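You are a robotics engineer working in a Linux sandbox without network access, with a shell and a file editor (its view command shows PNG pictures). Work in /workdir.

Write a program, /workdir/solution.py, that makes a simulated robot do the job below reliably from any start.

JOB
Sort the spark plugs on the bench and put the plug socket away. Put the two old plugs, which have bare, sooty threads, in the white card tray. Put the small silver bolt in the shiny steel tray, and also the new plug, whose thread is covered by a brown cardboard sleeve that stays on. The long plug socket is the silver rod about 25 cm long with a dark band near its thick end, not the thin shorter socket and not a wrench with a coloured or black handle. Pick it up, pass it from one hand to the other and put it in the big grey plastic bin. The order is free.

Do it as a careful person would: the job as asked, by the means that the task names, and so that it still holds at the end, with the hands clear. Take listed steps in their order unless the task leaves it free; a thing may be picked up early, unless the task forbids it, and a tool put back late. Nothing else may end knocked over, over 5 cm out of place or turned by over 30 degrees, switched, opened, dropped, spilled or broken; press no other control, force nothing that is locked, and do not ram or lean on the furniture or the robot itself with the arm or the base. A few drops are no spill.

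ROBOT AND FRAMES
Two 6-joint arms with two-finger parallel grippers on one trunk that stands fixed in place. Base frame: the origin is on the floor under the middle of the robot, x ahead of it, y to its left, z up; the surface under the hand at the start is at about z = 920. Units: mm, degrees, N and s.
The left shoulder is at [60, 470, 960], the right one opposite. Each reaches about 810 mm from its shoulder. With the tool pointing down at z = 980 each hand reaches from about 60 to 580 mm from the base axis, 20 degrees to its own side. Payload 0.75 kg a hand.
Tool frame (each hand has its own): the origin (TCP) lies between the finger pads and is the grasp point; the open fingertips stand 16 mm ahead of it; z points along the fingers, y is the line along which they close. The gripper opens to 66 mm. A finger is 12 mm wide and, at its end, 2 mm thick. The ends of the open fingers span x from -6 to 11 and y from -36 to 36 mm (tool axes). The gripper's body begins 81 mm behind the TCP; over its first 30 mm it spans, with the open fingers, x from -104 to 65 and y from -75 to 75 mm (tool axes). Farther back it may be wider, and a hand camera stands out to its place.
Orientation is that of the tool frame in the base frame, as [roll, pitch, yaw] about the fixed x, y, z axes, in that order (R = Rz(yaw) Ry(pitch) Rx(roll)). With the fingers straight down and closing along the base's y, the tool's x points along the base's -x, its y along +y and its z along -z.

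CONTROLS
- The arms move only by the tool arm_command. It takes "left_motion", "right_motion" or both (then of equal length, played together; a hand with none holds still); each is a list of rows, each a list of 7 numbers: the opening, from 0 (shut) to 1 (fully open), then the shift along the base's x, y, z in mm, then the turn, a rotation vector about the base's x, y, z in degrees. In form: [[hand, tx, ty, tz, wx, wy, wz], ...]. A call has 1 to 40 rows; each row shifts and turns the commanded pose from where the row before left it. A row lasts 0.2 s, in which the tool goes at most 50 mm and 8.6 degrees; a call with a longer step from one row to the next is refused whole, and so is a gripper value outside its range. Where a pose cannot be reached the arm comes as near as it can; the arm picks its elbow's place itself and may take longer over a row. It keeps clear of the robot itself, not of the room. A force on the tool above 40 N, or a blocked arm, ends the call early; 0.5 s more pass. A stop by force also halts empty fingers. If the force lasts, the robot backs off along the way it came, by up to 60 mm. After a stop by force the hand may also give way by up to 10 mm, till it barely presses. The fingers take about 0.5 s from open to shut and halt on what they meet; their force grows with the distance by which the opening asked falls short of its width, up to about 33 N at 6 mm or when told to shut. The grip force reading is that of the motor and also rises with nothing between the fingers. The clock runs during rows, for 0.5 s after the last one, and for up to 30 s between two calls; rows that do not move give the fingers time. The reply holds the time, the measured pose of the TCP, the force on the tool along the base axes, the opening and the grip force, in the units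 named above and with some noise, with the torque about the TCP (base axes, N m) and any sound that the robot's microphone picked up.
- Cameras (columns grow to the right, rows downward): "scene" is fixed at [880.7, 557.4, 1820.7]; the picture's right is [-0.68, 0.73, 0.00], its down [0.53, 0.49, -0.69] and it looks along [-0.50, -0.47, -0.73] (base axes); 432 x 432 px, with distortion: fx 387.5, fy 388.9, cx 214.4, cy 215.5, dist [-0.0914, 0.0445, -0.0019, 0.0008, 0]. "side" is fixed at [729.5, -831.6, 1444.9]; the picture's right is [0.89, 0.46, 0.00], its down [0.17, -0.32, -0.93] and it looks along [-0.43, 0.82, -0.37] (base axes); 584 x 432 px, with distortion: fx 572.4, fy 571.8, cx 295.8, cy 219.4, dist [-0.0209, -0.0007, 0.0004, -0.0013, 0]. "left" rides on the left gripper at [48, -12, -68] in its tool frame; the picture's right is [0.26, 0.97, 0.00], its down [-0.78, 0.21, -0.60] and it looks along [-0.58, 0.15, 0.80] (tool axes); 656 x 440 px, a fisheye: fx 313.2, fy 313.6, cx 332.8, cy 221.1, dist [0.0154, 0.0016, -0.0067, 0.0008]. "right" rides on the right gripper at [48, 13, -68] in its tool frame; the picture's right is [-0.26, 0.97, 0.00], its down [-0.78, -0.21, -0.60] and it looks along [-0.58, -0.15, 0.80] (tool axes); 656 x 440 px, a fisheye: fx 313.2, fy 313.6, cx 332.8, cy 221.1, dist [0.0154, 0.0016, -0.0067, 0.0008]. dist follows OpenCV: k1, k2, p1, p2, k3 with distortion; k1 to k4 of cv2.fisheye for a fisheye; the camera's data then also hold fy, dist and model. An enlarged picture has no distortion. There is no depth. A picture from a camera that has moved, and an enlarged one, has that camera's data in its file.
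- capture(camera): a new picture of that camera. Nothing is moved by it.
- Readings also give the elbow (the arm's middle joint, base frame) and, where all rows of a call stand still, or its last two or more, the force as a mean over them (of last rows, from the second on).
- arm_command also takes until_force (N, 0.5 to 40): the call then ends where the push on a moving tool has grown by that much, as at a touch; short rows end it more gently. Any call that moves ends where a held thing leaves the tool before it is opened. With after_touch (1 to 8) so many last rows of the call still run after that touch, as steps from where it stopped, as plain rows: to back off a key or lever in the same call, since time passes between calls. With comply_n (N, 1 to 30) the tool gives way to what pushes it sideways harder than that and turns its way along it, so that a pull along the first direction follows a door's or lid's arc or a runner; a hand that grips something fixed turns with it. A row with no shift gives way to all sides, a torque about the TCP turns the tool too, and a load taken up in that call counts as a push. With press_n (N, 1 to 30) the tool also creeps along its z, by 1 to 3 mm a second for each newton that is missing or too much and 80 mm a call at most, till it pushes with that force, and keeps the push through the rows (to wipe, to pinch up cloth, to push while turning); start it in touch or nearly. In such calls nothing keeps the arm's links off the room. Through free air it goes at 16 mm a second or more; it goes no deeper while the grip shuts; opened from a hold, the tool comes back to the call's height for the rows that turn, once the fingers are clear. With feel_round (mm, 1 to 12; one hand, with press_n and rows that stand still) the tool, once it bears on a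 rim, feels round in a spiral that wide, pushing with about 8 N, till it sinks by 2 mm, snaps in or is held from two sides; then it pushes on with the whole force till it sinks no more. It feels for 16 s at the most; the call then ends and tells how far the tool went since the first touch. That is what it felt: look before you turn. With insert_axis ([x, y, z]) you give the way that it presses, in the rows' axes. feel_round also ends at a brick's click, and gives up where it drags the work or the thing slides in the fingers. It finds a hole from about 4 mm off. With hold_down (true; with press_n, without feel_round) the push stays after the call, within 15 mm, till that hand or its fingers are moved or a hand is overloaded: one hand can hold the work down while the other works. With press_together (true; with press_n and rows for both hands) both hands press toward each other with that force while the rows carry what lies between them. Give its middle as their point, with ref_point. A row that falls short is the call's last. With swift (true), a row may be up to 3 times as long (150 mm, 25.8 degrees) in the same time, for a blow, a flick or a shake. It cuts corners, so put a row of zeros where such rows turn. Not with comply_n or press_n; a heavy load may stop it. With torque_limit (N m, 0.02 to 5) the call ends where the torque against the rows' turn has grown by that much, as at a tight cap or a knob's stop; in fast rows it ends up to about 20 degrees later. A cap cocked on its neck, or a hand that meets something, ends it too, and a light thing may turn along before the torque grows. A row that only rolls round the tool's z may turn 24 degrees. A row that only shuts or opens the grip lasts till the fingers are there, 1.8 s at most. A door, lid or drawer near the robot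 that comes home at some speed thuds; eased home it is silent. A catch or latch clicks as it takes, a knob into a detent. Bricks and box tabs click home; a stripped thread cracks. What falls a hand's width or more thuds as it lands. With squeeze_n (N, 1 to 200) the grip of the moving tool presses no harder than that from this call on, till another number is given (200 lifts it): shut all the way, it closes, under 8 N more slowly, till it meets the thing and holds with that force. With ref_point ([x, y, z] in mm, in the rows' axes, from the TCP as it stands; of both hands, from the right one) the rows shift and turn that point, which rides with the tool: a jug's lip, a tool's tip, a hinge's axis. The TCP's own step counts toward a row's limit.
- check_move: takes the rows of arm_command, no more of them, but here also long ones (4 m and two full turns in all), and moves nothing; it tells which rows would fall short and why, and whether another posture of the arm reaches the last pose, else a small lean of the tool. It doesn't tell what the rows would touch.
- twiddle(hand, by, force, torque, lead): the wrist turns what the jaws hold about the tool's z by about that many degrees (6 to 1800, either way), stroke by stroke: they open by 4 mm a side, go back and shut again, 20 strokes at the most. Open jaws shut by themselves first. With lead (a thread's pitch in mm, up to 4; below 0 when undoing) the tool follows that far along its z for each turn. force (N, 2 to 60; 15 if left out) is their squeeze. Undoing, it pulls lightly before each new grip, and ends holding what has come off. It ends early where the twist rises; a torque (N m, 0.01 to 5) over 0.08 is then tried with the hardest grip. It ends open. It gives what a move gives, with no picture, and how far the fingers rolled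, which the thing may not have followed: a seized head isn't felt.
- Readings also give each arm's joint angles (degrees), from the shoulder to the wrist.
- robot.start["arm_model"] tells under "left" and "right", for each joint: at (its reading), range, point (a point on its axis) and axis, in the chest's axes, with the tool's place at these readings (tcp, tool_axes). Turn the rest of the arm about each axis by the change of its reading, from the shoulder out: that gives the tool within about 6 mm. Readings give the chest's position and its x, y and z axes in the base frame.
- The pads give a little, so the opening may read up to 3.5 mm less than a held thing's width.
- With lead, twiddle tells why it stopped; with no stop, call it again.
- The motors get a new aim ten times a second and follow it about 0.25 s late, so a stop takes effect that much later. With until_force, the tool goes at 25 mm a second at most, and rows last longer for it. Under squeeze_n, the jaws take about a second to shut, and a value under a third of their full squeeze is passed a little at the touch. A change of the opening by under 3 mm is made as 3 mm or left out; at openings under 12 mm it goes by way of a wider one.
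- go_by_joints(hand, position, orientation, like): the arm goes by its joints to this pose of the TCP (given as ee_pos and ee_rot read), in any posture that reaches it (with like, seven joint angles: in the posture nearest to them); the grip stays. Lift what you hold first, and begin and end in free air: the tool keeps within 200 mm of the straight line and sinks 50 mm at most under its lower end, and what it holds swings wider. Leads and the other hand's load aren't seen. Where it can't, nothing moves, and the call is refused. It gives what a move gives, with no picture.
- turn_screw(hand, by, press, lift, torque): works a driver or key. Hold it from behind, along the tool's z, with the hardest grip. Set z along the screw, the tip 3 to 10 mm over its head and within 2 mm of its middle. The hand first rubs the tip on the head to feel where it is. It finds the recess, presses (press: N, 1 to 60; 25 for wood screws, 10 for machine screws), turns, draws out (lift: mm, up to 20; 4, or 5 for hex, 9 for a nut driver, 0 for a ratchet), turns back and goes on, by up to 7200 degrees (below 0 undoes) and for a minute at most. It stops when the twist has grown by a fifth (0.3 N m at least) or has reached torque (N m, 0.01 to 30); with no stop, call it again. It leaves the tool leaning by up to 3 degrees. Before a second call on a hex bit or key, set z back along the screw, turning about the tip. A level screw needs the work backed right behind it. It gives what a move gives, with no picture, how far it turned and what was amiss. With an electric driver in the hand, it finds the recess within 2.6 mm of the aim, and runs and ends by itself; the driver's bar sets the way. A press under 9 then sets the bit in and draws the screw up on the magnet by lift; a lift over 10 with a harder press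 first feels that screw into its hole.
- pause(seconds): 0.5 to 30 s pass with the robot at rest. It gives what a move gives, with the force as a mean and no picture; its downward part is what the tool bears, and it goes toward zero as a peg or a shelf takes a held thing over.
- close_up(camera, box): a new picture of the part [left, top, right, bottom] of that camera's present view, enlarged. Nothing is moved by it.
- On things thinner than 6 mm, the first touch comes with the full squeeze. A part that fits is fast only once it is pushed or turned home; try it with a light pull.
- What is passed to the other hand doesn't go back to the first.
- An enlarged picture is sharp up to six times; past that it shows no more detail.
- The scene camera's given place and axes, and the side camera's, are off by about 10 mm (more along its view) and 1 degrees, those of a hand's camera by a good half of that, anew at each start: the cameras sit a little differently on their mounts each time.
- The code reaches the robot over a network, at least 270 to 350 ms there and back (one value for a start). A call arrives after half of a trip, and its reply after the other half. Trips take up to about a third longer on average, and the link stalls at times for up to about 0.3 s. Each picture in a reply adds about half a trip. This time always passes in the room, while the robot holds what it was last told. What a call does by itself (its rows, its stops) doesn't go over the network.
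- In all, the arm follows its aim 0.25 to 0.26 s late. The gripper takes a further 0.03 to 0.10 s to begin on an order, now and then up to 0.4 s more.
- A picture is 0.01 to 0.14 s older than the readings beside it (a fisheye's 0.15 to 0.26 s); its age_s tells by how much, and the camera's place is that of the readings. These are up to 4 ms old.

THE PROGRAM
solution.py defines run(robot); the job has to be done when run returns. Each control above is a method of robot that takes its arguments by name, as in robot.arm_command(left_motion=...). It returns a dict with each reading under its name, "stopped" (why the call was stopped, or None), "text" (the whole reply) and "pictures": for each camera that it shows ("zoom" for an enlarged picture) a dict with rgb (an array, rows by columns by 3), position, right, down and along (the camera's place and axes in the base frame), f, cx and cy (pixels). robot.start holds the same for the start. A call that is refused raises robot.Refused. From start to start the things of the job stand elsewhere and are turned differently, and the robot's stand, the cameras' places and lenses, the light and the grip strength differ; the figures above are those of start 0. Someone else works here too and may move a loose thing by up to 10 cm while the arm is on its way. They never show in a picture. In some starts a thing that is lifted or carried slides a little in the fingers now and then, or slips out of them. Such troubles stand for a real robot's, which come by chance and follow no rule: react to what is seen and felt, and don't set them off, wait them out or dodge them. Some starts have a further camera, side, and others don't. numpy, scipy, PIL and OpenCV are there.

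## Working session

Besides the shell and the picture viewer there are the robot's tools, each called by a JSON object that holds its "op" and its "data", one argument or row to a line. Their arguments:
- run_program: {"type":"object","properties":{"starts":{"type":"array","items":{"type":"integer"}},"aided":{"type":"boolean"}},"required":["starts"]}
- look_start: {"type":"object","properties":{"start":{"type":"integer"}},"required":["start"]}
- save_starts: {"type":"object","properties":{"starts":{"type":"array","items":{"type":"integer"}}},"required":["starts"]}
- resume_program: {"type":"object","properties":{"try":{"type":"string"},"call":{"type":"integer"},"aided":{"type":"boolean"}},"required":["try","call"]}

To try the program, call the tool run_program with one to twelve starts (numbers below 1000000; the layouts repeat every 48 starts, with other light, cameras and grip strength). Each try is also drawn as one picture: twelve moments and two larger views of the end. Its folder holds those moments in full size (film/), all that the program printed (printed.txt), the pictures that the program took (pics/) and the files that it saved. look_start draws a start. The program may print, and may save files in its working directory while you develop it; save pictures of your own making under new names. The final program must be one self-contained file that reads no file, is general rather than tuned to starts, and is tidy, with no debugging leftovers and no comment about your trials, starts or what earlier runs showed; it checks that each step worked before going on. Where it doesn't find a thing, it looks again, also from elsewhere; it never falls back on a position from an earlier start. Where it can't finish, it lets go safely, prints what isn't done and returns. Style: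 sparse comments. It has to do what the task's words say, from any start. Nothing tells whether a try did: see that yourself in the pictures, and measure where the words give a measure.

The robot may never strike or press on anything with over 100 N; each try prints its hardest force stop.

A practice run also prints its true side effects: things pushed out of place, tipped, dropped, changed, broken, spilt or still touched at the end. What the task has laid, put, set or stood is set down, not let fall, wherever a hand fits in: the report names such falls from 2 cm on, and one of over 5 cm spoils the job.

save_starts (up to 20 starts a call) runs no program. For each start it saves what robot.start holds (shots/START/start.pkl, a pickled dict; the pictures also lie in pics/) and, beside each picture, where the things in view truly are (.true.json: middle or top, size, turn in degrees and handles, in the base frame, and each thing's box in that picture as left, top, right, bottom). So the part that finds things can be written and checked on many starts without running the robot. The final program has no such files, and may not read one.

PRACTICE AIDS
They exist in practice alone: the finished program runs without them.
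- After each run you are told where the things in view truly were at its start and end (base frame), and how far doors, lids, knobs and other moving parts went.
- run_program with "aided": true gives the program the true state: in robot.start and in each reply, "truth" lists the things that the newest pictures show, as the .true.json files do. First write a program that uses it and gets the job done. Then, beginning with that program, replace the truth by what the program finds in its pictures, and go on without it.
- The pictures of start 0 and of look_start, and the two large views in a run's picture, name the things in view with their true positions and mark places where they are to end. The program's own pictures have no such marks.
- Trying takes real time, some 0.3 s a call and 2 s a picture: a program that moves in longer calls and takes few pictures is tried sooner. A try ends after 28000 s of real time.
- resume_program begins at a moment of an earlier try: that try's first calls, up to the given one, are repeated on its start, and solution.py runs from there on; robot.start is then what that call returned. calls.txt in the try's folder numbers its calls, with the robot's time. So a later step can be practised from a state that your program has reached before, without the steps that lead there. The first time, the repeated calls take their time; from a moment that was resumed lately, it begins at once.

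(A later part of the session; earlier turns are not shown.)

```bash
cd /workdir/dev; cat p7_job.py; cat dbg.py
```

```text
# ---------------------------------------------------------------- the job

PARKED = np.array([0.0, -30.0, 92.0, 0.0, 112.0, 0.0])
ORDER = [NEW_PLUG, BOLT, OLD_PLUG, SOCKET]
MOST_SETBACKS = 8


class Job:
    def __init__(self, robot):
        self.robot, self.rng = robot, np.random.default_rng(0)
        self.rig = Rig(robot.start['pictures']['scene'])
        self.arms = {hand: Arm(robot, hand, self.rig) for hand in SIDE}
        self.sight = Sight(robot, self.arms, self.rig, self.rng)
        self.planner, self.bench = Planner(self.rig, self.rng), Bench(self.rng)
        self.receiver = self.faced = self.task = self.origin = None
        self.setbacks = collections.Counter()

    # moving about

    def go(self, arm, q):
        if abs(q - arm.q).max() > 2.5:
            obstacles = self.bench.obstacles() + self.arms[OTHER[arm.hand]].obstacles()
            opening = max(arm.width, arm.opening)
            arm.follow(self.planner.route(arm.hand, arm.q, q, opening, obstacles, arm.grasp), 30 if arm.grasp else 40)

    def travel(self, arm, tool):
        arm.withdraw()
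        self.go(arm, self.rig.joints(arm.hand, tool))
        arm.home_in(tool, 6)

    def park(self, *arms):
        for arm in arms or self.arms.values():
            if not arm.grasp:
                arm.withdraw()
                self.go(arm, PARKED)

    def work_with(self, hand):
        self.park(self.arms[OTHER[hand]])
        return self.arms[hand]

    def holder(self):
        return next((arm for arm in self.arms.values() if arm.grasp), None)

    # getting to know the bench

    def look_at(self, xy, hands=SIDE, distance=250):
        """A close view of a spot from the nearest hand that gets one, as a list."""
        arm = self.aim_camera(xy, hands, distance)
        return [self.sight.from_hand(arm)] if arm else []

    def aim_camera(self, xy, hands, distance):
        point = np.r_[xy, BENCH]
        for hand in sorted(hands, key=lambda hand: length(point - SHOULDER[hand])):
            plan = self.planner.plan_look(hand, point, distance, self.bench.obstacles(), self.arms[hand].grasp)
            if plan.cost < UNFIT:
                arm = self.work_with(hand)
                arm.opening = 0 if arm.grasp else FULL_OPEN
                self.travel(arm, plan.way[0])
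                return arm
        return None

    def calibrate(self, arm):
        hand = arm.hand
        pictures = [self.robot.start['pictures'][hand], self.sight.capture(arm)]
        for x, y, yaw in ((370, 400, 0), (400, 270, -35), (330, 200, -70), (380, 520, 30)):
            if len(self.rig.matches[hand]) < 2:
                arm.slide([pose(turn(2, yaw * SIDE[hand]) @ turn(1, -10) @ DOWN, (x, y * SIDE[hand], 1160))], 40)
                pictures.append(self.sight.capture(arm))
                if len(pictures) == 3 and not self.rig.matches[hand]:
                    self.rig.fit_mount(hand, pictures, self.rng)
                self.sight.from_hand(arm, pictures[-1])
        if not self.rig.matches[hand]:
            raise Trouble(f"the {hand} hand's camera doesn't show the bench")
        self.park(arm)

    def survey(self):
        """Finds out afresh where everything lies."""
        self.park()
        overview = self.sight.overview()
        for arm in self.arms.values():
            if not self.rig.matches[arm.hand]:
                self.calibrate(arm)
        overview.eye, holder = self.rig.scene(), self.holder()
        if not self.bench.edge:
            self.bench.find_edge(overview)
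            self.planner.edge = self.bench.edge
        self.bench.update([overview])
        self.bench.search([overview], skip=[holder.grasp.kind] if holder else [])
        if not holder:
            self.face_bin(overview)
            self.find_missing(overview)

    def find_missing(self, overview):
        """Looks from close by: at doubtful spots, where the fixed camera can't see, and then all over the bench."""
        grid = Grid((320, -600), (700, 600), 20)
        hidden = grid.xy[self.bench.blind([overview], OLD_PLUG)[0].flat(grid, 7, OLD_PLUG.coarsest)[..., 3] < 0.5]
        spots = [np.array([x, y]) for x in (390.0, 560.0) for y in np.arange(-500.0, 501, 200)]
        spots.sort(key=lambda xy: abs(xy[1]) / 30 - (length(hidden - xy) < 130).sum())
        spots += [thing.place[:2] for thing in self.bench.things if not thing.kind.home]
        visited = []
        while self.bench.missing() and (self.bench.hints or spots) and len(visited) < 25:
            xy = self.bench.hints.pop(0) if self.bench.hints else spots.pop(0)
            if all(length(xy - other) > 40 for other in visited):
                visited.append(xy)
                for view in self.look_at(xy):
                    self.bench.update([view], xy)
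                    self.bench.search([view], xy - 200, xy + 200)
                    for container in [t for t in self.bench.things if not t.kind.home and t.outside(xy) < 60]:
                        self.bench.search_in(container, [view])
                    self.face_bin(overview)
        self.bench.hints.clear()

    def face_bin(self, overview):
        """Makes sure of a newly found bin, and tells its low front from its back, by views from several sides."""
        crate, views = self.bench.first(BIN), [overview]
        if not crate or crate is self.faced:
            return
        for offset in (0, 60, -60):
            views += self.look_at(carry(crate.frame, [offset * ALONG])[0, :2], distance=340)
            overview.eye = self.rig.scene()
            seeds = crate.place + np.outer([-20, 0, 20], crate.frame[:3, 0])
            worse, better = sorted((settle(BIN, views, seeds + flip * UP, 3, self.rng) for flip in (0, 180)),
                                   key=lambda thing: thing.score)
            crate.place = better.place
            if better.score > max(worse.score + 0.09, BIN.sure):
                break
        if better.score > BIN.sure - 0.05:
            self.faced = crate
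        else:
            self.bench.things.remove(crate)

    def look_round(self, arm, target):
        """Brings a target's surroundings up to date; returns the views and whether the target shows in them."""
        middle = target.frame[:3, 3]
        views = [self.sight.from_hand(arm), self.sight.around(middle)]
        seen = target in self.bench.update(views, middle)
        if target.within and target in self.bench.things:
            seen = self.bench.track(target, views)
        return views, seen or target.kind not in WANTED

    def look_again(self, arm, target):
        """Makes sure of a target's place, if need be from a better viewpoint; tells how far it has moved."""
        before = target.place[:2]
        if not self.look_round(arm, target)[1]:
            if target not in self.bench.things:
                self.bench.things.append(target)
            if not (self.aim_camera(before, [arm.hand], 200 + target.kind.height) and self.look_round(arm, target)[1]):
                if target in self.bench.things:
                    self.bench.forget(target)
                raise Trouble(f"the {target.kind.name} doesn't show where it was")
        return length(target.place[:2] - before)

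    def stayed(self, arm, target):
        """A last look before the hand goes down."""
        before = target.place[:2]
        if target in self.bench.things and not target.within:
            found = self.bench.locate(target, [self.sight.from_hand(arm), self.sight.around(target.frame[:3, 3])])
            if found.score > target.kind.sure and length(found.place[:2] - before) > 12:
                self.bench.move(target, found.place)
                return False
        return True

    # handling

    def approach(self, arm, target, plan, replan):
        """Brings the hand close over a thing or container, looking and planning anew till that stays put."""
        first = 1 if arm.grasp else 0
        for _ in range(6):
            if plan.cost >= UNFIT:
                raise OutOfReach(f'the {target.kind.name} is out of reach')
            arm.opening = 0 if arm.grasp else FULL_OPEN
            self.travel(arm, plan.way[first])
            hover = arm.tool
            shift = self.look_again(arm, target)
            plan = replan(plan.X if shift < 15 else None)
            if shift < 15 and plan.cost >= UNFIT:
                plan = replan(None)
            change = between(hover, plan.way[first])
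            if plan.cost >= UNFIT or length(change[:3]) > 30 or length(change[3:]) > 15:
                continue
            if length(arm.miss(hover)) > 1:
                self.travel(arm, plan.way[first])
            arm.opening, arm.way = 0 if arm.grasp else target.kind.opening, plan.way
            arm.slide(plan.way[first:2])
            if arm.grasp or self.stayed(arm, target):
                arm.home_in(plan.way[1])
                return plan
            plan = replan(None)
        raise Trouble(f"the {target.kind.name} doesn't keep still")

    def check_hold(self, arm, grasp):
        if not arm.holds(grasp):
            raise Trouble(f"the {grasp.kind.name} isn't in the {arm.hand} hand")

    def pick_up(self, thing, plan, replan):
        arm = self.work_with(plan.grasp.hand)
        plan = self.approach(arm, thing, plan, lambda seed: replan(arm.hand, seed))
        midway, goal = plan.way[2:]
        arm.slide([midway, shifted(goal, -2 * UP)], 10, free=False)
        if arm.miss(goal)[2] > 8 + 0.15 * abs(plan.X[3]):
            raise Trouble(f'the fingers stand on something by the {thing.kind.name}')
        # in a rolled hand the lower finger stands on the bench first, so it gets down fully only half shut
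        for opening in [2 * thing.kind.size[1] + 7] * bool(abs(plan.X[3]) > 9) + [0]:
            short = arm.miss(goal)[2]
            if short > 0:
                arm.slide([shifted(goal, -(2 + min(short, 3)) * UP)], free=False)
            arm.relax()
            arm.set_opening(opening)
        self.check_hold(arm, plan.grasp)
        self.bench.things.remove(thing)
        arm.grasp, self.origin = plan.grasp, thing.place
        arm.withdraw()
        self.check_hold(arm, plan.grasp)

    def set_down(self, arm, site):
        grasp = arm.grasp

        def replan(seed):
            return self.planner.plan_put(grasp, site, self.bench.obstacles(), seed)

        way = self.approach(arm, site, replan(None), replan).way
        self.check_hold(arm, grasp)
        for tool in way[2:]:
            arm.slide([tool], 12, free=False)
            if arm.miss(tool)[2] > 12:
                raise Trouble(f'the {grasp.kind.name} meets something over the {site.kind.name}')
        within = site if site.kind in WANTED else None
        axis = inverse(Thing.floor(grasp.kind, within)) @ arm.tool @ inverse(grasp.grip)
        thing = Thing(grasp.kind, [*axis[:2, 3], np.degrees(np.arctan2(axis[1, 0], axis[0, 0]))], within)
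        self.bench.add(thing)
        arm.let_go()
        arm.withdraw()
        arm.set_opening(FULL_OPEN)
        return thing

    def check_placed(self, arm, thing):
        """Looks whether a thing lies in its container; if it doesn't show there, whether it lies beside it."""
        views, seen = self.look_round(arm, thing)
        if not seen:
            closer = self.look_at(thing.place[:2], [arm.hand], 260 if thing.kind is SOCKET else 190)
            seen, views = closer and self.bench.track(thing, closer), closer + views
        if not seen:
            middle = thing.place[:2]
            beside = spot(thing.kind, self.bench.blind(views, thing.kind, thing), middle - 150, middle + 150, self.rng)
            if beside.score > thing.kind.sure:
                thing.place, thing.within = beside.place, None
                raise Trouble(f'the {thing.kind.name} lies beside the {thing.kind.home.name}')
            print(f"The {thing.kind.name} was set down in the {thing.kind.home.name}, but doesn't show clearly there.")

    def lay_aside(self, arm):
        """Sets what a hand holds on the bare bench, where both hands reach if there is room."""
        kind = arm.grasp.kind
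        home = self.bench.first(kind.home)
        wish = np.array([400, np.clip(home.place[1], -60, 60) if home else arm.tool[1, 3]])
        for site in self.bench.free_places(kind, [self.sight.from_hand(arm), self.sight.overview()], wish, self.origin):
            if self.planner.plan_put(arm.grasp, site, self.bench.obstacles()).cost < 15:
                return self.set_down(arm, site)
        raise Trouble(f'no free place for the {kind.name}')

    def home_of(self, kind):
        home = self.bench.first(kind.home)
        if not home:
            raise OutOfReach(f'the {kind.home.name} is not to be seen')
        home.awaits = sum(t.kind.home is kind.home for t in self.bench.unsorted()) + bool(self.holder())
        return home

    def fetch(self, thing):
        """Picks a thing up in a way that suits what comes next."""
        home, passing = self.home_of(thing.kind), thing.kind is SOCKET and not self.receiver
        site = None if passing else home

        def plan_for(hand, seed=None):
            reach = None if thing.kind is not SOCKET else (-60, -15) if passing else (35, 70)
            return self.planner.plan_pick(hand, thing, site, self.bench.obstacles(thing), seed, reach)

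        def best_plan():
            plans = []
            for hand in hands:
                if not plans or plans[0].cost > 3:
                    plan = plan_for(hand)
                    if passing and plan.cost < UNFIT:
                        later = self.planner.plan_receiving(plan.grasp, home, self.bench.obstacles(thing))
                        plan = plan._replace(cost=plan.cost + later.cost)
                    plans.append(plan)
            return min(plans, key=lambda plan: plan.cost)

        hands = sorted(SIDE, key=lambda hand: length(home.frame[:3, 3] - SHOULDER[hand]), reverse=passing)
        if thing.kind is SOCKET and self.receiver:
            hands = [self.receiver]
        plan = best_plan()
        if plan.cost >= UNFIT and site:
            site = None
            plan = best_plan()
        self.pick_up(thing, plan, plan_for)

    def hand_over(self, giver):
        taker = self.arms[OTHER[giver.hand]]
        meeting = self.planner.plan_receiving(giver.grasp, self.home_of(SOCKET), self.bench.obstacles())
        if meeting.cost >= UNFIT:
            raise OutOfReach('the hands have no room to meet')
        giving, taking = meeting.way
        self.park(taker)
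        self.travel(giver, giving)
        taking = giver.tool @ inverse(giving) @ taking
        taker.opening = FULL_OPEN
        self.travel(taker, backed(taking, 70))
        self.sight.from_hand(taker)
        self.check_hold(giver, giver.grasp)
        taker.opening, taker.way = 50, [backed(taking, d) for d in (70, 60, 30)]
        taker.slide([backed(taking, 35), taking])
        taker.home_in(taking)
        taker.set_opening(0)
        self.check_hold(taker, meeting.grasp)
        self.receiver, taker.grasp, taker.way = taker.hand, meeting.grasp, None
        giver.way = [backed(giver.tool, d) for d in (70, 60, 30)]
        giver.let_go(50)
        self.park(giver)
        self.check_hold(taker, taker.grasp)

    def deliver(self, arm):
        kind = arm.grasp.kind
        if kind is SOCKET and not self.receiver:
            self.hand_over(arm)
        else:
            self.check_placed(arm, self.set_down(arm, self.home_of(kind)))

    # the course of the work

    def recover(self):
        """Takes stock of the hands after a setback and brings them into free air."""
        reply = self.robot.pause(seconds=1.5)
        for arm in self.arms.values():
            arm.read(reply)
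            if arm.grasp and not arm.holds(arm.grasp):
                self.bench.hints.insert(0, (arm.tool @ inverse(arm.grasp.grip))[:2, 3])
                arm.grasp = None
        for arm in sorted(self.arms.values(), key=lambda arm: bool(arm.grasp)):
            if not arm.grasp and arm.opening == 0:
                arm.let_go()
            arm.withdraw()
            arm.reset_aim()

    def next_thing(self):
        things = [t for t in self.bench.unsorted() if self.setbacks[t.kind] < MOST_SETBACKS
                  and self.bench.first(t.kind.home) and (self.bench.first(BIN) or self.setbacks['search'] >= 2)]
        self.rng.shuffle(things)
        return min(things, key=lambda t: (self.setbacks[t.kind], ORDER.index(t.kind)), default=None)

    def step(self, stuck):
        """Does the next part of the job; tells whether there was one."""
        holder = self.holder()
        if holder:
            self.task = holder.grasp.kind
            if stuck or self.setbacks[self.task] >= MOST_SETBACKS:
                self.lay_aside(holder)
            else:
                self.deliver(holder)
            return True
        if self.bench.missing() and self.setbacks['search'] < 2 and not self.next_thing():
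            self.setbacks['search'] += 1
            self.survey()
            return True
        thing = self.next_thing()
        if thing:
            self.task = thing.kind
            self.fetch(thing)
        return bool(thing)

    def work(self):
        troubles, in_a_row, last = 0, 0, None
        while troubles < 4 * MOST_SETBACKS and in_a_row < MOST_SETBACKS:
            try:
                if last:
                    self.recover()
                if last or not self.sight.chart:
                    self.survey()
                if not self.step(isinstance(last, OutOfReach) or in_a_row > 2):
                    break
                in_a_row, last = 0, None
            except (Trouble, self.robot.Refused) as trouble:
                print(f'Setback: {trouble}.')
                self.setbacks[self.task] += 1
                troubles, in_a_row, last = troubles + 1, in_a_row + 1, trouble

    def finish(self):
        """Lets go of anything still held, clears the hands and tells what isn't done."""
        for arm in self.arms.values():
            try:
                if arm.grasp:
                    arm.lower_and_let_go()
                self.park(arm)
            except (Trouble, self.robot.Refused) as trouble:
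                print(f"The {arm.hand} hand isn't clear: {trouble}.")
        undone = [kind for kind in self.bench.missing() if kind.home] + [thing.kind for thing in self.bench.unsorted()]
        for kind in undone:
            print(f"Not done: the {kind.name} isn't known to be in the {kind.home.name}.")
        if not self.receiver:
            print("Not done: the plug socket wasn't passed from hand to hand.")
        elif not undone:
            print('Done: the plugs and the bolt are in their trays, and the plug socket is in the bin.')


def run(robot):
    job = Job(robot)
    try:
        job.work()
    finally:
        job.finish()

# ---- dev only
import pickle, time, traceback, os
np.set_printoptions(suppress=True, linewidth=220, precision=1)
NAMES = {OLD_PLUG: ['old number 1 spark plug', 'old number 2 spark plug'], NEW_PLUG: ['new spark plug'], BOLT: ['coil bolt'], SOCKET: ['long spark plug socket'], WHITE_TRAY: ['white card tray'], STEEL_TRAY: ['steel parts tray'], BIN: ['parts bin']}
ALLN = sum(NAMES.values(), [])
class Spy:
    def __init__(s, robot):
        s.r, s.start, s.Refused, s.n, s.job, s.t, s.target = robot, robot.start, robot.Refused, 0, None, 0, None
        s.T = {t['name']: t for t in robot.start.get('truth') or []}; s.f = open('log.txt', 'w'); s.g = open('force.txt', 'w')
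    def log(s, *a): print('#%d %.0fs' % (s.n, s.t), *a, file=s.f, flush=True)
    def __getattr__(s, name):
        def call(**k):
            r = getattr(s.r, name)(**k); s.n += 1; s.t = r.get('time', s.t)
            if r.get('stopped') or 'out of reach' in r['text'] or 'sound' in r['text'] or 'heard' in r['text']:
                s.log('!!', [l[:130] for l in r['text'].split('\n') if not l.startswith(('left_', 'right_', 'chest', 'time', 'left joints', 'right joints', 'stops so'))], 'elbows', r['left_joint angles'][3], r['right_joint angles'][3])
            if name == 'arm_command':
                h = list(k)[0].split('_')[0]; print(s.n, h, *r[h + '_joint angles'], *r[h + '_ft_force'], file=s.g, flush=True)
            if name == 'go_by_joints': s.log('reset', k['hand'], np.subtract(r[k['hand'] + '_ee_pos'], k['position']), 'was', carry(forward(s.job.arms[k['hand']].q)[0], [[0, 0, 0]])[0] + SHOULDER[k['hand']] - k['position'], r['text'][:60].replace('\n', ' '))
            for t in r.get('truth') or []:
                if t['name'] in ALLN:
                    old = s.T.get(t['name']); s.T[t['name']] = t
                    held = [a for a in s.job.arms.values() if a.grasp and t['name'] in NAMES[a.grasp.kind]]
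                    if old and not held and length(np.subtract(old['centre'], t['centre'])) > 4:
                        s.log('  truth moved', t['name'], old['centre'], t['centre'], t['yaw'], 'tilt', t['tilt'], 'hands', r.get('left_ee_pos'), r.get('right_ee_pos'))
            return r
        return call
SPY = None
def watch(cls, name, after):
    f = getattr(cls, name)
    def g(self, *a, **k):
        t = time.process_time(); r = f(self, *a, **k); m = after(self, r, *a, **k)
        if m is not None: SPY.log(name, m, '(%.1fs)' % (time.process_time() - t) if time.process_time() - t > 1 else '')
        return r
    setattr(cls, name, g)
def err(t):
    c = [SPY.T[n]['centre'] for n in NAMES.get(t.kind, []) if n in SPY.T]
    return '%s%s%s' % (t.kind.name, t.place.round(), ' err%s' % min((t.place[:2] - x[:2] for x in c), key=length).round() if c else '')
def keep(v, tag, extra=None):
    p = dict(v.picture); p['rgb'] = cv2.imencode('.png', p['rgb'])[1]
    j = SPY.job
    pickle.dump(dict(n=SPY.n, tag=tag, pic=p, eye=v.eye, seen=cv2.imencode('.png', v.seen)[1], T=dict(SPY.T), extra=extra,
                     things=[(t.kind.name, t.place, t.within.kind.name if t.within else None) for t in j.bench.things],
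                     arms={h: (a.tool, a.width, a.grasp and (a.grasp.kind.name, a.grasp.grip)) for h, a in j.arms.items()}), open('v%03d_%s.pkl' % (SPY.n, tag), 'wb'))
def inhand(a):
    if not a.grasp: return ''
    ax = a.tool @ inverse(a.grasp.grip); c = [SPY.T[n] for n in NAMES[a.grasp.kind] if n in SPY.T]
    if not c: return ''
    t = min(c, key=lambda t: length(ax[:3, 3] - t['centre']))
    return 'held err%s slope %.0f/%.0f' % (np.round(t['centre'] - ax[:3, 3]), np.degrees(np.arccos(ax[2, 0])), t['tilt'])
_mg = match_grain
def match_grain(view, chart, spread, rng):
    e = view.eye; r = _mg(view, chart, spread, rng); d = between(e, view.eye); SPY.fit = 'fit %.2f %.1fmm %.1fdeg' % (r[0], length(d[:3]), length(d[3:])); return r
watch(Sight, 'from_hand', lambda s, r, a, *x: (keep(r, a.hand), '%s %s %s' % (a.hand, SPY.fit, inhand(a)))[1])
watch(Sight, 'from_scene', lambda s, r, p: keep(r, 'over' if 'covered' in p else 'scene'))
watch(Rig, 'fit_mount', lambda s, r, *a: '%.2f' % r)
watch(Bench, 'search', lambda s, r, *a, **k: ' '.join([t.kind.name[:5] + ' %.2f' % t.score + err(t).split('err')[-1].replace('.', '').replace('  ', ' ') for t in s.things if t.score != 1] + ['MISSING ' + k.name for k in s.missing()]))
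watch(Bench, 'move', lambda s, r, t, p: None)
watch(Job, 'approach', lambda s, r, a, t, *x: '%s %s cost %.1f %s miss %s' % (a.hand, t.kind.name, r.cost, r.X.round(), a.miss(r.way[1])))
watch(Job, 'check_hold', lambda s, r, a, g: '%s w %.1f %s' % (a.hand, a.width, inhand(a)) if a.grasp else None)
watch(Bench, 'locate', lambda s, r, t, v: '%s %.2f shown %.2f%s moved %.0f' % (err(r), r.score, r.shown, ' in' if t.within else '', length(r.place[:2] - t.place[:2])) if t.within or t is SPY.target or length(r.place[:2] - t.place[:2]) > 12 and r.shown > .6 or r.shown > .6 and r.score < t.kind.sure else None)
watch(Bench, 'search_in', lambda s, r, c, v: [err(t) + ' %.2f' % t.score for t in s.things if t.within is c])
watch(Bench, 'forget', lambda s, r, t: err(t))
watch(Job, 'look_at', lambda s, r, xy, *a, **k: '%s %d' % (np.round(xy), len(r)))
_ap = Job.approach
def approach(j, a, t, *x):
    SPY.target = t; return _ap(j, a, t, *x)
Job.approach = approach
watch(Planner, 'route', lambda s, r, h, a, b, o, ob, g: 'heights %s' % (s.rig.tool(h, np.array(r))[::2, 2, 3] - BENCH).round().astype(int) if len(r) > 1 else None)
watch(Bench, 'find_edge', lambda s, r, v: s.edge)
watch(Job, 'face_bin', lambda s, r, v: s.faced and err(s.faced) + ' true yaw %s' % (SPY.T.get('parts bin', {}).get('yaw', 0) - 90))
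def lagrow(a, r, c, *x, **k):
    builtins.print(SPY.n, a.hand, 'free' if k.get('free', x[1] if len(x) > 1 else True) else 'touch', 'q', a.q.round(1), 'miss', (a.q - c[-1]).round(1), 'lag', (a.q - a.aim).round(1), file=LAG, flush=True)
import builtins; LAG = open('lag.txt', 'w')
watch(Arm, 'follow', lagrow)
_so = Arm.set_opening
def set_opening(a, o):
    SPY.log('grip', a.hand, '%.0f' % o, 'pad', carry(a.tool, [PAD])[0]); _so(a, o)
Arm.set_opening = set_opening
def print(*a, **k):
    import builtins
    if 'file' not in k: SPY.log('PRINT', *a)
    builtins.print(*a, **k)
_init = Job.__init__
def init(j, robot): _init(j, robot); SPY.job = j
Job.__init__ = init
_run = run
def run(robot):
    global SPY
    SPY = Spy(robot); t = time.time()
    try: _run(SPY)
    except Exception:
        SPY.log(traceback.format_exc()[-700:]); raise SystemExit('crash, see log')
    finally: SPY.log('end cpu %.0f wall %.0f' % (time.process_time(), time.time() - t))
```

```bash
cd /workdir/dev; ./build.sh dbg.py; cat build.sh lg.sh; ls /workdir; ls /workdir/tries 2>/dev/null | tail -8; df -h /workdir | tail -1
```

```text
1883 ../solution.py
#!/bin/bash
cd /workdir/dev; cat p[1-8]_*.py "$@" > ../solution.py; python3 -m py_compile ../solution.py && wc -l ../solution.py
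#!/bin/bash
# lg.sh run from to
awk -v a=${2:-0} -v b=${3:-9999} '{n=substr($1,2)+0; if ($1 ~ /^#/ && (n<a || n>b)) next; print}' /workdir/runs/$1/log.txt | grep -v "fit_mount\|grip .* 66 \|from_hand [a-z]* fit [^h]*$\|route bent${4:+\|$4}" | sed 's/stopped in //; s/ (the readings are from after the stop)//; s/; the commanded pose is now the measured one//; s/the force on the tool passed its limit at/F/; s/\. / /g; s/\.\]/]/g; s/  */ /g; s/\[ /[/g; s/ ([0-9.]*s)$//' | cut -c1-190
__pycache__
dev
pics
runs
shots
solution.py
start0
/dev/vda        252G  3.1G   79G   4% /
```

{"op": "run_program", "data": {
  "starts": [1,10,12,18],
  "aided": true
}}

```text
start 1: the program ran to its end; ended at 613 s after 340 calls; force stops 8, the hardest at 40 N; side effects: none; picture: runs/015_start1/film.png
truly, at the start (base frame, mm): old number 1 spark plug middle [365.0, 101.0, 927.0], turned -90.0 degrees; white card tray middle [504.0, 68.0, 935.0], turned 92.0 degrees; old number 2 spark plug middle [385.0, 31.0, 927.0], turned -90.0 degrees; coil bolt middle [415.0, 184.0, 925.0], turned -90.0 degrees; steel parts tray middle [545.0, 344.0, 932.0], turned 71.0 degrees; new spark plug middle [365.0, 252.0, 927.0], turned -87.0 degrees; long spark plug socket middle [429.0, 425.0, 929.0], turned 0.0 degrees; parts bin middle [389.0, -165.0, 982.0], turned -157.0 degrees; cardboard plug sleeve middle [397.0, 251.0, 929.0], turned -87.0 degrees; number 2 plug box middle [610.0, -470.0, 932.0], turned 80.0 degrees; end flap middle [621.0, -408.0, 947.0], turned to 100.0 degrees (shut 0.0, open 170.0); cardboard plug sleeve middle [614.0, -304.0, 927.0], turned -150.0 degrees; end flap middle [669.0, -403.0, 953.0], turned to 130.0 degrees (shut 0.0, open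 170.0); cardboard plug sleeve middle [573.0, -230.0, 927.0], turned -80.0 degrees
truly, at the end (base frame, mm): old number 1 spark plug middle [490.0, 74.0, 931.0], turned 13.0 degrees; white card tray middle [503.0, 70.0, 935.0], turned 92.0 degrees; old number 2 spark plug middle [519.0, 63.0, 931.0], turned -3.0 degrees; coil bolt middle [560.0, 338.0, 929.0], turned 77.0 degrees; steel parts tray middle [546.0, 345.0, 932.0], turned 71.0 degrees; new spark plug middle [530.0, 348.0, 931.0], turned 166.0 degrees; long spark plug socket middle [516.0, -71.0, 930.0], turned 52.0 degrees; parts bin middle [388.0, -165.0, 982.0], turned -157.0 degrees; cardboard plug sleeve middle [520.0, 318.0, 933.0], turned 166.0 degrees
truly, parts that move: end flap turns from 0 (shut) to 170 (open) degrees: 100 at the start, 100 to 100 on the way, 100 at the end; end flap turns from 0 (shut) to 170 (open) degrees: 130 at the start, 130 to 130 on the way, 130 at the end; end flap turns from 0 (shut) to 170 (open) degrees: 100 at the start, 100 to 100 on the way, 100 at the end; end flap turns from 0 (shut) to 170 (open) degrees: 0 at the start, 0 to 0 on the way, 0 at the end; blue ratchet square drive turns from 0 (shut) to 360 (open) degrees: 0 at the start, 0 to 0 on the way, 0 at the end; blue ratchet reverse lever turns from -25 (shut) to 25 (open) degrees: 25 at the start, 25 to 25 on the way, 25 at the end
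Setback: the left arm was stopped (stopped in row 23 (left hand): the held thing left the tool; the commanded pose is now the measured one).
Setback: the right arm was stopped (stopped in row 3 (right hand): the force on the tool passed its limit at 40 N (the readings are from after the stop); the commanded pose is now the measured one).
Setback: the right arm was stopped (stopped in row 3 (right hand): the force on the tool passed its limit at 40 N (the readings are from after the stop); the commanded pose is now the measured one).
Setback: the right arm was stopped (stopped in row 12 (right hand): the force on the tool passed its limit at 40 N (the readings are from after the stop); the commanded pose is now the measured one).
Setback: the right arm was stopped (stopped in row 40 (right hand): the force on the tool passed its limit at 40 N (the readings are from after the stop); the commanded pose is now the measured one).
Setback: the right arm was stopped (stopped in row 16 (right hand): the force on the tool passed its limit at 40 N (the readings are from after the stop); the commanded pose is now the measured one).
Setback: the right arm was stopped (stopped in row 7 (right hand): the force on the tool passed its limit at 40 N (the readings are from after the stop); the commanded pose is now the measured one).
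Setback: the right arm was stopped (stopped in row 12 (right hand): the force on the tool passed its limit at 40 N (the readings are from after the stop); the commanded pose is now the measured one).
Setback: the right arm was stopped (stopped in row 7 (right hand): the force on the tool passed its limit at 40 N (the readings are from after the stop); the commanded pose is now the measured one).
Not done: the plug socket isn't known to be in the bin.

start 10: the program ran to its end; ended at 486 s after 320 calls; force stops 7, the hardest at 40 N; side effects: plug socket is still touched; picture: runs/015_start10/film.png
truly, at the start (base frame, mm): old number 1 spark plug middle [365.0, 101.0, 927.0], turned -90.0 degrees; white card tray middle [524.0, 141.0, 935.0], turned 70.0 degrees; old number 2 spark plug middle [385.0, 31.0, 927.0], turned -90.0 degrees; coil bolt middle [415.0, 184.0, 925.0], turned -90.0 degrees; steel parts tray middle [541.0, 349.0, 932.0], turned -5.0 degrees; new spark plug middle [365.0, 252.0, 927.0], turned -87.0 degrees; long spark plug socket middle [429.0, 425.0, 929.0], turned 0.0 degrees; parts bin middle [400.0, -82.0, 982.0], turned 84.0 degrees; cardboard plug sleeve middle [397.0, 251.0, 929.0], turned -87.0 degrees; number 2 plug box middle [610.0, -470.0, 932.0], turned 80.0 degrees; end flap middle [621.0, -408.0, 947.0], turned to 100.0 degrees (shut 0.0, open 170.0); cardboard plug sleeve middle [614.0, -304.0, 927.0], turned -150.0 degrees; end flap middle [669.0, -403.0, 953.0], turned to 130.0 degrees (shut 0.0, open 170.0); cardboard plug sleeve middle [573.0, -230.0, 927.0], turned -80.0 degrees
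truly, at the end (base frame, mm): old number 1 spark plug middle [524.0, 163.0, 931.0], turned 172.0 degrees; white card tray middle [525.0, 141.0, 935.0], turned 70.0 degrees; old number 2 spark plug middle [551.0, 158.0, 941.0], turned 26.0 degrees; coil bolt middle [542.0, 334.0, 929.0], turned -76.0 degrees; steel parts tray middle [541.0, 349.0, 932.0], turned -5.0 degrees; new spark plug middle [543.0, 364.0, 931.0], turned 91.0 degrees; long spark plug socket middle [605.0, -120.0, 962.0], turned 16.0 degrees; parts bin middle [400.0, -82.0, 982.0], turned 84.0 degrees; cardboard plug sleeve middle [573.0, -230.0, 927.0], turned -80.0 degrees; cardboard plug sleeve middle [614.0, -304.0, 927.0], turned -150.0 degrees; number 3 plug box middle [750.0, -300.0, 932.0], turned -90.0 degrees; end flap middle [621.0, -408.0, 947.0], turned to 100.0 degrees (shut 0.0, open 170.0); blue ratchet square drive middle [866.0, -231.0, 936.0], turned to 0.0 degrees (shut 0.0, open 360.0); blue ratchet middle [846.0, -342.0, 934.0], turned -93.0 degrees; number 1 plug box middle [690.0, -460.0, 932.0], turned 110.0 degrees; number 2 plug box middle [610.0, -470.0, 932.0], turned 80.0 degrees
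truly, parts that move: end flap turns from 0 (shut) to 170 (open) degrees: 100 at the start, 100 to 100 on the way, 100 at the end; end flap turns from 0 (shut) to 170 (open) degrees: 130 at the start, 130 to 130 on the way, 130 at the end; end flap turns from 0 (shut) to 170 (open) degrees: 100 at the start, 100 to 100 on the way, 100 at the end; blue ratchet square drive turns from 0 (shut) to 360 (open) degrees: 0 at the start, 0 to 0 on the way, 0 at the end; end flap turns from 0 (shut) to 170 (open) degrees: 0 at the start, 0 to 0 on the way, 0 at the end; blue ratchet reverse lever turns from -25 (shut) to 25 (open) degrees: 25 at the start, 25 to 25 on the way, 25 at the end
Setback: the right arm was stopped (stopped in row 5 (right hand): the force on the tool passed its limit at 40 N (the readings are from after the stop); the commanded pose is now the measured one).
Setback: the right arm was stopped (stopped in row 3 (right hand): the force on the tool passed its limit at 40 N (the readings are from after the stop); the commanded pose is now the measured one).
Setback: the right arm was stopped (stopped in row 2 (right hand): the force on the tool passed its limit at 40 N (the readings are from after the stop); the commanded pose is now the measured one).
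Setback: the right arm was stopped (stopped in row 4 (right hand): the force on the tool passed its limit at 40 N (the readings are from after the stop); the commanded pose is now the measured one).
Setback: no free way for the right arm.
Setback: the right arm was stopped (stopped in row 38 (right hand): the force on the tool passed its limit at 40 N (the readings are from after the stop); the commanded pose is now the measured one).
Setback: no free way for the right arm.
Setback: no free way for the right arm.
The right hand isn't clear: the right arm was stopped (stopped in row 4 (right hand): the force on the tool passed its limit at 40 N (the readings are from after the stop); the commanded pose is now the measured one).
Not done: the plug socket isn't known to be in the bin.

start 12: the program ran to its end; ended at 521 s after 233 calls; force stops 4, the hardest at 40 N; side effects: none; picture: runs/015_start12/film.png
truly, at the start (base frame, mm): old number 1 spark plug middle [465.0, 1.0, 927.0], turned -90.0 degrees; white card tray middle [632.0, 18.0, 935.0], turned -6.0 degrees; old number 2 spark plug middle [485.0, -69.0, 927.0], turned -90.0 degrees; coil bolt middle [515.0, 84.0, 925.0], turned -90.0 degrees; steel parts tray middle [652.0, 277.0, 932.0], turned -88.0 degrees; new spark plug middle [465.0, 152.0, 927.0], turned -87.0 degrees; long spark plug socket middle [529.0, 325.0, 929.0], turned 0.0 degrees; parts bin middle [503.0, -348.0, 982.0], turned -20.0 degrees; cardboard plug sleeve middle [497.0, 151.0, 929.0], turned -87.0 degrees
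truly, at the end (base frame, mm): old number 1 spark plug middle [623.0, 32.0, 931.0], turned -125.0 degrees; white card tray middle [632.0, 18.0, 935.0], turned -6.0 degrees; old number 2 spark plug middle [615.0, 1.0, 931.0], turned -100.0 degrees; coil bolt middle [647.0, 277.0, 929.0], turned -147.0 degrees; steel parts tray middle [652.0, 277.0, 932.0], turned -88.0 degrees; new spark plug middle [670.0, 280.0, 931.0], turned -175.0 degrees; long spark plug socket middle [492.0, -370.0, 966.0], turned -22.0 degrees; parts bin middle [497.0, -362.0, 982.0], turned -21.0 degrees
truly, parts that move: end flap turns from 0 (shut) to 170 (open) degrees: 100 at the start, 100 to 100 on the way, 100 at the end; end flap turns from 0 (shut) to 170 (open) degrees: 100 at the start, 100 to 100 on the way, 100 at the end; end flap turns from 0 (shut) to 170 (open) degrees: 130 at the start, 130 to 130 on the way, 130 at the end; end flap turns from 0 (shut) to 170 (open) degrees: 0 at the start, 0 to 0 on the way, 0 at the end
Setback: the left arm was stopped (stopped in row 2 (left hand): the force on the tool passed its limit at 40 N (the readings are from after the stop); the commanded pose is now the measured one).
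Setback: the left arm was stopped (stopped in row 13 (left hand): the force on the tool passed its limit at 40 N (the readings are from after the stop); the commanded pose is now the measured one).
Setback: the left arm was stopped (stopped in row 19 (left hand): the force on the tool passed its limit at 40 N (the readings are from after the stop); the commanded pose is now the measured one).
Setback: the left arm was stopped (stopped in row 8 (left hand): the force on the tool passed its limit at 40 N (the readings are from after the stop); the commanded pose is now the measured one).
Setback: something holds the left arm back.
Done: the plugs and the bolt are in their trays, and the plug socket is in the bin.

start 18: the program ran to its end; ended at 397 s after 204 calls; force stops 0; side effects: none; picture: runs/015_start18/film.png
truly, at the start (base frame, mm): old number 1 spark plug middle [365.0, 101.0, 927.0], turned -90.0 degrees; white card tray middle [526.0, 151.0, 935.0], turned -174.0 degrees; old number 2 spark plug middle [385.0, 31.0, 927.0], turned -90.0 degrees; coil bolt middle [415.0, 184.0, 925.0], turned -90.0 degrees; steel parts tray middle [556.0, 414.0, 932.0], turned 100.0 degrees; new spark plug middle [365.0, 252.0, 927.0], turned -87.0 degrees; long spark plug socket middle [429.0, 425.0, 929.0], turned 0.0 degrees; parts bin middle [359.0, -131.0, 982.0], turned 2.0 degrees; cardboard plug sleeve middle [397.0, 251.0, 929.0], turned -87.0 degrees; number 2 plug box middle [610.0, -470.0, 932.0], turned 80.0 degrees; end flap middle [621.0, -408.0, 947.0], turned to 100.0 degrees (shut 0.0, open 170.0); cardboard plug sleeve middle [614.0, -304.0, 927.0], turned -150.0 degrees; end flap middle [669.0, -403.0, 953.0], turned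 to 130.0 degrees (shut 0.0, open 170.0); cardboard plug sleeve middle [573.0, -230.0, 927.0], turned -80.0 degrees
truly, at the end (base frame, mm): old number 1 spark plug middle [520.0, 169.0, 931.0], turned -83.0 degrees; white card tray middle [526.0, 151.0, 935.0], turned -174.0 degrees; old number 2 spark plug middle [524.0, 142.0, 931.0], turned -78.0 degrees; coil bolt middle [579.0, 410.0, 929.0], turned 11.0 degrees; steel parts tray middle [559.0, 414.0, 932.0], turned 100.0 degrees; new spark plug middle [545.0, 412.0, 931.0], turned 13.0 degrees; long spark plug socket middle [363.0, -143.0, 967.0], turned 91.0 degrees; parts bin middle [359.0, -131.0, 982.0], turned 2.0 degrees; cardboard plug sleeve middle [540.0, 443.0, 933.0], turned 13.0 degrees; number 2 plug box middle [610.0, -470.0, 932.0], turned 80.0 degrees
truly, parts that move: end flap turns from 0 (shut) to 170 (open) degrees: 100 at the start, 100 to 100 on the way, 100 at the end; end flap turns from 0 (shut) to 170 (open) degrees: 130 at the start, 130 to 130 on the way, 130 at the end; end flap turns from 0 (shut) to 170 (open) degrees: 100 at the start, 100 to 100 on the way, 100 at the end; blue ratchet square drive turns from 0 (shut) to 360 (open) degrees: 0 at the start, 0 to 0 on the way, 0 at the end; end flap turns from 0 (shut) to 170 (open) degrees: 0 at the start, 0 to 0 on the way, 0 at the end
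Setback: the old plug isn't in the left hand.
Done: the plugs and the bolt are in their trays, and the plug socket is in the bin.
```

```bash
cd /workdir; dev/lg.sh 015_start1 100 400 'search'
```

```text
#101 205s grip left 24 pad [522.8 64.1 930.1]
#108 215s locate white tray[504 74 -88] err[1 4] 0.90 shown 0.90 moved 6 
#108 215s locate old plug[519 64 -90] err[0 1] 0.76 shown 1.00 in moved 7 
#111 223s locate old plug[367 103 -3] err[2 2] 0.82 shown 1.00 moved 2 
#114 228s locate old plug[368 103 -3] err[3 2] 0.83 shown 0.97 moved 1 
#115 230s approach left old plug cost 2.4 [-1 -16 0 -4 -12 -13 16 -9 -9 -15] miss [0.6 1.1 0.9]
#118 235s grip left 0 pad [369.4 104 923.2]
#120 238s check_hold left w 14.6 held err[-3 -3 -2] slope 90/92 
#120 238s route heights [50 51 52 54 65 68 63 67 72 66] 
#121 244s !! ['row 23 (left hand): the held thing left the tool'] elbows 56.0 92.5
#121 244s PRINT Setback: the left arm was stopped (row 23 (left hand): the held thing left the tool).
#122 246s grip left 22 pad [489.7 73.5 967.1]
#124 249s reset left [-0.1 0.1 -3 ] was [-0 -0.2 0.3] time: 249.1 left_ee_pos: [492.8, 78.3, 987.3] left_ee_rot: [
#124 249s route heights [68 77 110 141 168 193 215 233 248 260 268 272 272] 
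#134 256s locate white tray[504 72 -88] err[1 2] 0.87 shown 1.00 moved 3 
#134 256s face_bin bin[389 -165 114] err[-0 0] true yaw -247.0 
#137 270s look_at [490 76] 1 
#137 270s locate white tray[503 73 -88] err[0 3] 0.90 shown 1.00 moved 2 
#137 270s face_bin bin[389 -165 114] err[-0 0] true yaw -247.0 
#140 282s look_at [284 -39] 1 
#140 282s locate white tray[505 77 -90] err[2 7] 0.72 shown 0.85 moved 4 
#140 282s face_bin bin[389 -165 114] err[-0 0] true yaw -247.0 
#142 286s look_at [315 -192] 1 
#142 286s locate white tray[505 77 -90] err[2 7] 0.00 shown 0.00 moved 0 
#142 286s face_bin bin[389 -165 114] err[-0 0] true yaw -247.0 
#142 286s route heights [156 159 171 174 175 167 166 164 161 161] 
#144 293s look_at [560 -500] 1 
#144 293s face_bin bin[389 -165 114] err[-0 0] true yaw -247.0 
#146 298s look_at [629 -479] 1 
#146 298s face_bin bin[389 -165 114] err[-0 0] true yaw -247.0 
#150 306s look_at [711 -461] 1 
#150 306s face_bin bin[389 -165 114] err[-0 0] true yaw -247.0 
#150 306s route heights [147 148 151 153 156 175 177 169 161 161 161] 
#152 314s look_at [390 -100] 1 
#152 314s locate white tray[505 74 -87] err[2 4] 0.29 shown 0.25 moved 3 
#152 314s face_bin bin[389 -165 114] err[-0 0] true yaw -247.0 
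#154 319s look_at [390 -500] 1 
#154 319s face_bin bin[389 -165 114] err[-0 0] true yaw -247.0 
#157 326s look_at [390 100] 1 
#157 326s locate white tray[502 72 -88] err[-1 2] 0.84 shown 0.94 moved 6 
#157 326s face_bin bin[389 -165 114] err[-0 0] true yaw -247.0 
#159 330s look_at [560 300] 1 
#159 330s locate white tray[502 75 -89] err[-1 5] 0.80 shown 0.60 moved 3 
#159 330s face_bin bin[389 -165 114] err[-0 0] true yaw -247.0 
#163 338s look_at [680 395] 1 
#163 338s face_bin bin[389 -165 114] err[-0 0] true yaw -247.0 
#165 348s look_at [560 100] 1 
#165 348s locate white tray[502 72 -89] err[-1 2] 0.90 shown 0.83 moved 3 
#165 348s face_bin bin[389 -165 114] err[-0 0] true yaw -247.0 
#169 357s locate plug socket[428 428 90] err[-1 3] 0.86 shown 0.87 moved 4 
#172 361s locate plug socket[428 431 90] err[-1 6] 0.90 shown 0.87 moved 3 
#172 361s approach left plug socket cost 1.3 [-15 0 0 -0] miss [0.6 2.2 -1.2]
#174 365s grip left 0 pad [430.2 412.2 920.8]
#176 369s check_hold left w 11.1 held err[1 -2 -1] slope 90/90 
#176 369s route heights [68 83 106 107 136 143 152 138 115 110 96 99 111 129] 
#177 378s route heights [271 269 263 256 249 242 233 224 212 198 198 194 172] 
#182 388s check_hold left w 11.1 held err[2 -2 6] slope 88/92 
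#187 399s grip right 0 pad [504.9 59.3 1038.4]
#188 401s grip left 50 pad [456 36.7 1041.8]
#192 410s check_hold right w 13.2 held err[2 -7 -13] slope 90/92 
#192 410s route heights [128 140 170 229 254 256 261 246 201 184 184] 
#194 421s !! ['row 3 (right hand): F 40 N; the commande'] elbows 90.5 30.0
#194 421s PRINT Setback: the right arm was stopped (row 3 (right hand): F 40 N).
#196 425s reset right [2.6 0.8 -12.8] was [0.6 0.5 -0.9] time: 424.6 left_ee_pos: [251.1, 469.1, 1194.9] left_ee_rot:
#205 425s locate bin[388 -166 113] err[-1 -1] 0.73 shown 0.60 moved 2 
#205 425s route heights [213 260 250 243 240 215 175 175 184] 
#206 432s !! ['row 3 (right hand): F 40 N; the commande'] elbows 90.5 29.8
#206 432s PRINT Setback: the right arm was stopped (row 3 (right hand): F 40 N).
#208 435s reset right [2.4 0.7 -13.2] was [1.2 0.5 -2.5] time: 435.2 left_ee_pos: [251.2, 469.0, 1194.9] left_ee_rot:
#217 435s locate bin[388 -166 112] err[-1 -1] 0.71 shown 0.58 moved 1 
#217 435s route heights [203 251 243 263 261 213 174 175 184] 
#218 444s !! ['row 12 (right hand): F 40 N; the command'] elbows 90.5 38.4
#218 444s PRINT Setback: the right arm was stopped (row 12 (right hand): F 40 N).
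#220 448s reset right [1.7 0.1 -12.3] was [0.1 0.3 -0.4] time: 447.7 left_ee_pos: [251.3, 469.0, 1194.9] left_ee_rot:
#229 448s locate bin[388 -166 112] err[-1 -1] 0.70 shown 0.57 moved 1 
#230 448s from_hand right fit 0.77 1.9mm 0.1deg held err[4 -4 2] slope 70/112 
#239 448s route heights [153 134 125 117 120 116 105 113 106 101 98 79 79] 
#241 480s !! ['row 40 (right hand): F 40 N; the command'] elbows 90.5 34.5
#241 480s PRINT Setback: the right arm was stopped (row 40 (right hand): F 40 N).
#243 483s reset right [0.5 -0.6 -8.3] was [0.3 -0.2 -1.2] time: 482.9 left_ee_pos: [251.5, 469.0, 1194.7] left_ee_rot:
#253 483s from_hand right fit 0.93 4.2mm 0.4deg held err[3 -2 1] slope 98/87 
#262 483s route heights [102 104 99 86 79] 
#263 500s !! ['row 16 (right hand): F 40 N; the command'] elbows 90.5 28.8
#263 500s PRINT Setback: the right arm was stopped (row 16 (right hand): F 40 N).
#265 503s reset right [-0.8 -0.5 -14 ] was [-0.6 -0.3 -21.4] time: 503.0 left_ee_pos: [251.5, 469.1, 1194.7] left_ee_rot:
#275 503s from_hand right fit 0.87 1.6mm 0.5deg held err[4 -1 3] slope 95/91 
#284 503s route heights [95 154 174 195 190 186 181 177 122 52] 
#285 518s !! ['row 7 (right hand): F 40 N; the commande'] elbows 90.5 31.6
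#285 518s PRINT Setback: the right arm was stopped (row 7 (right hand): F 40 N).
#287 521s reset right [0.1 -0.9 -10.8] was [0 -0.1 -1.2] time: 521.3 left_ee_pos: [251.5, 469.1, 1194.7] left_ee_rot:
#297 521s from_hand right fit 0.86 0.8mm 0.4deg held err[2 -1 4] slope 95/91 
#306 521s route heights [85 94 93 91 89 86 74 70 65 78 51] 
#307 537s !! ['row 12 (right hand): F 40 N; the command'] elbows 90.5 22.2
#307 537s PRINT Setback: the right arm was stopped (row 12 (right hand): F 40 N).
#309 541s reset right [-1.3 -0.5 -12.4] was [0.4 0.8 -1.3] time: 540.6 left_ee_pos: [251.6, 469.1, 1194.6] left_ee_rot:
#319 541s from_hand right fit 0.84 2.4mm 0.5deg held err[2 -1 3] slope 97/89 
#328 541s route heights [77 131 184 186 187 187 185 182 152 96 51] 
#329 556s !! ['row 7 (right hand): F 40 N; the commande'] elbows 90.5 29.0
#329 556s PRINT Setback: the right arm was stopped (row 7 (right hand): F 40 N).
#331 561s grip right 24 pad [538.1 -93.4 925 ]
#332 562s truth moved long spark plug socket [513.0, -76.0, 945.0] [512.0, -76.0, 929.0] -130.0 tilt 90 hands [251.6, 469.1, 1194.6] [542.3, -95.6, 939.5]
#333 567s truth moved long spark plug socket [512.0, -76.0, 929.0] [516.0, -71.0, 930.0] 52.0 tilt 90 hands [251.6, 469.1, 1194.6] [541.1, -94.6, 976.3]
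#335 573s route heights [70 133 170 179 192 201 216 236 251 263 270 273 271 271] 
#340 612s PRINT Not done: the plug socket isn't known to be in the bin.
#340 612s end cpu 82 wall 1080
```

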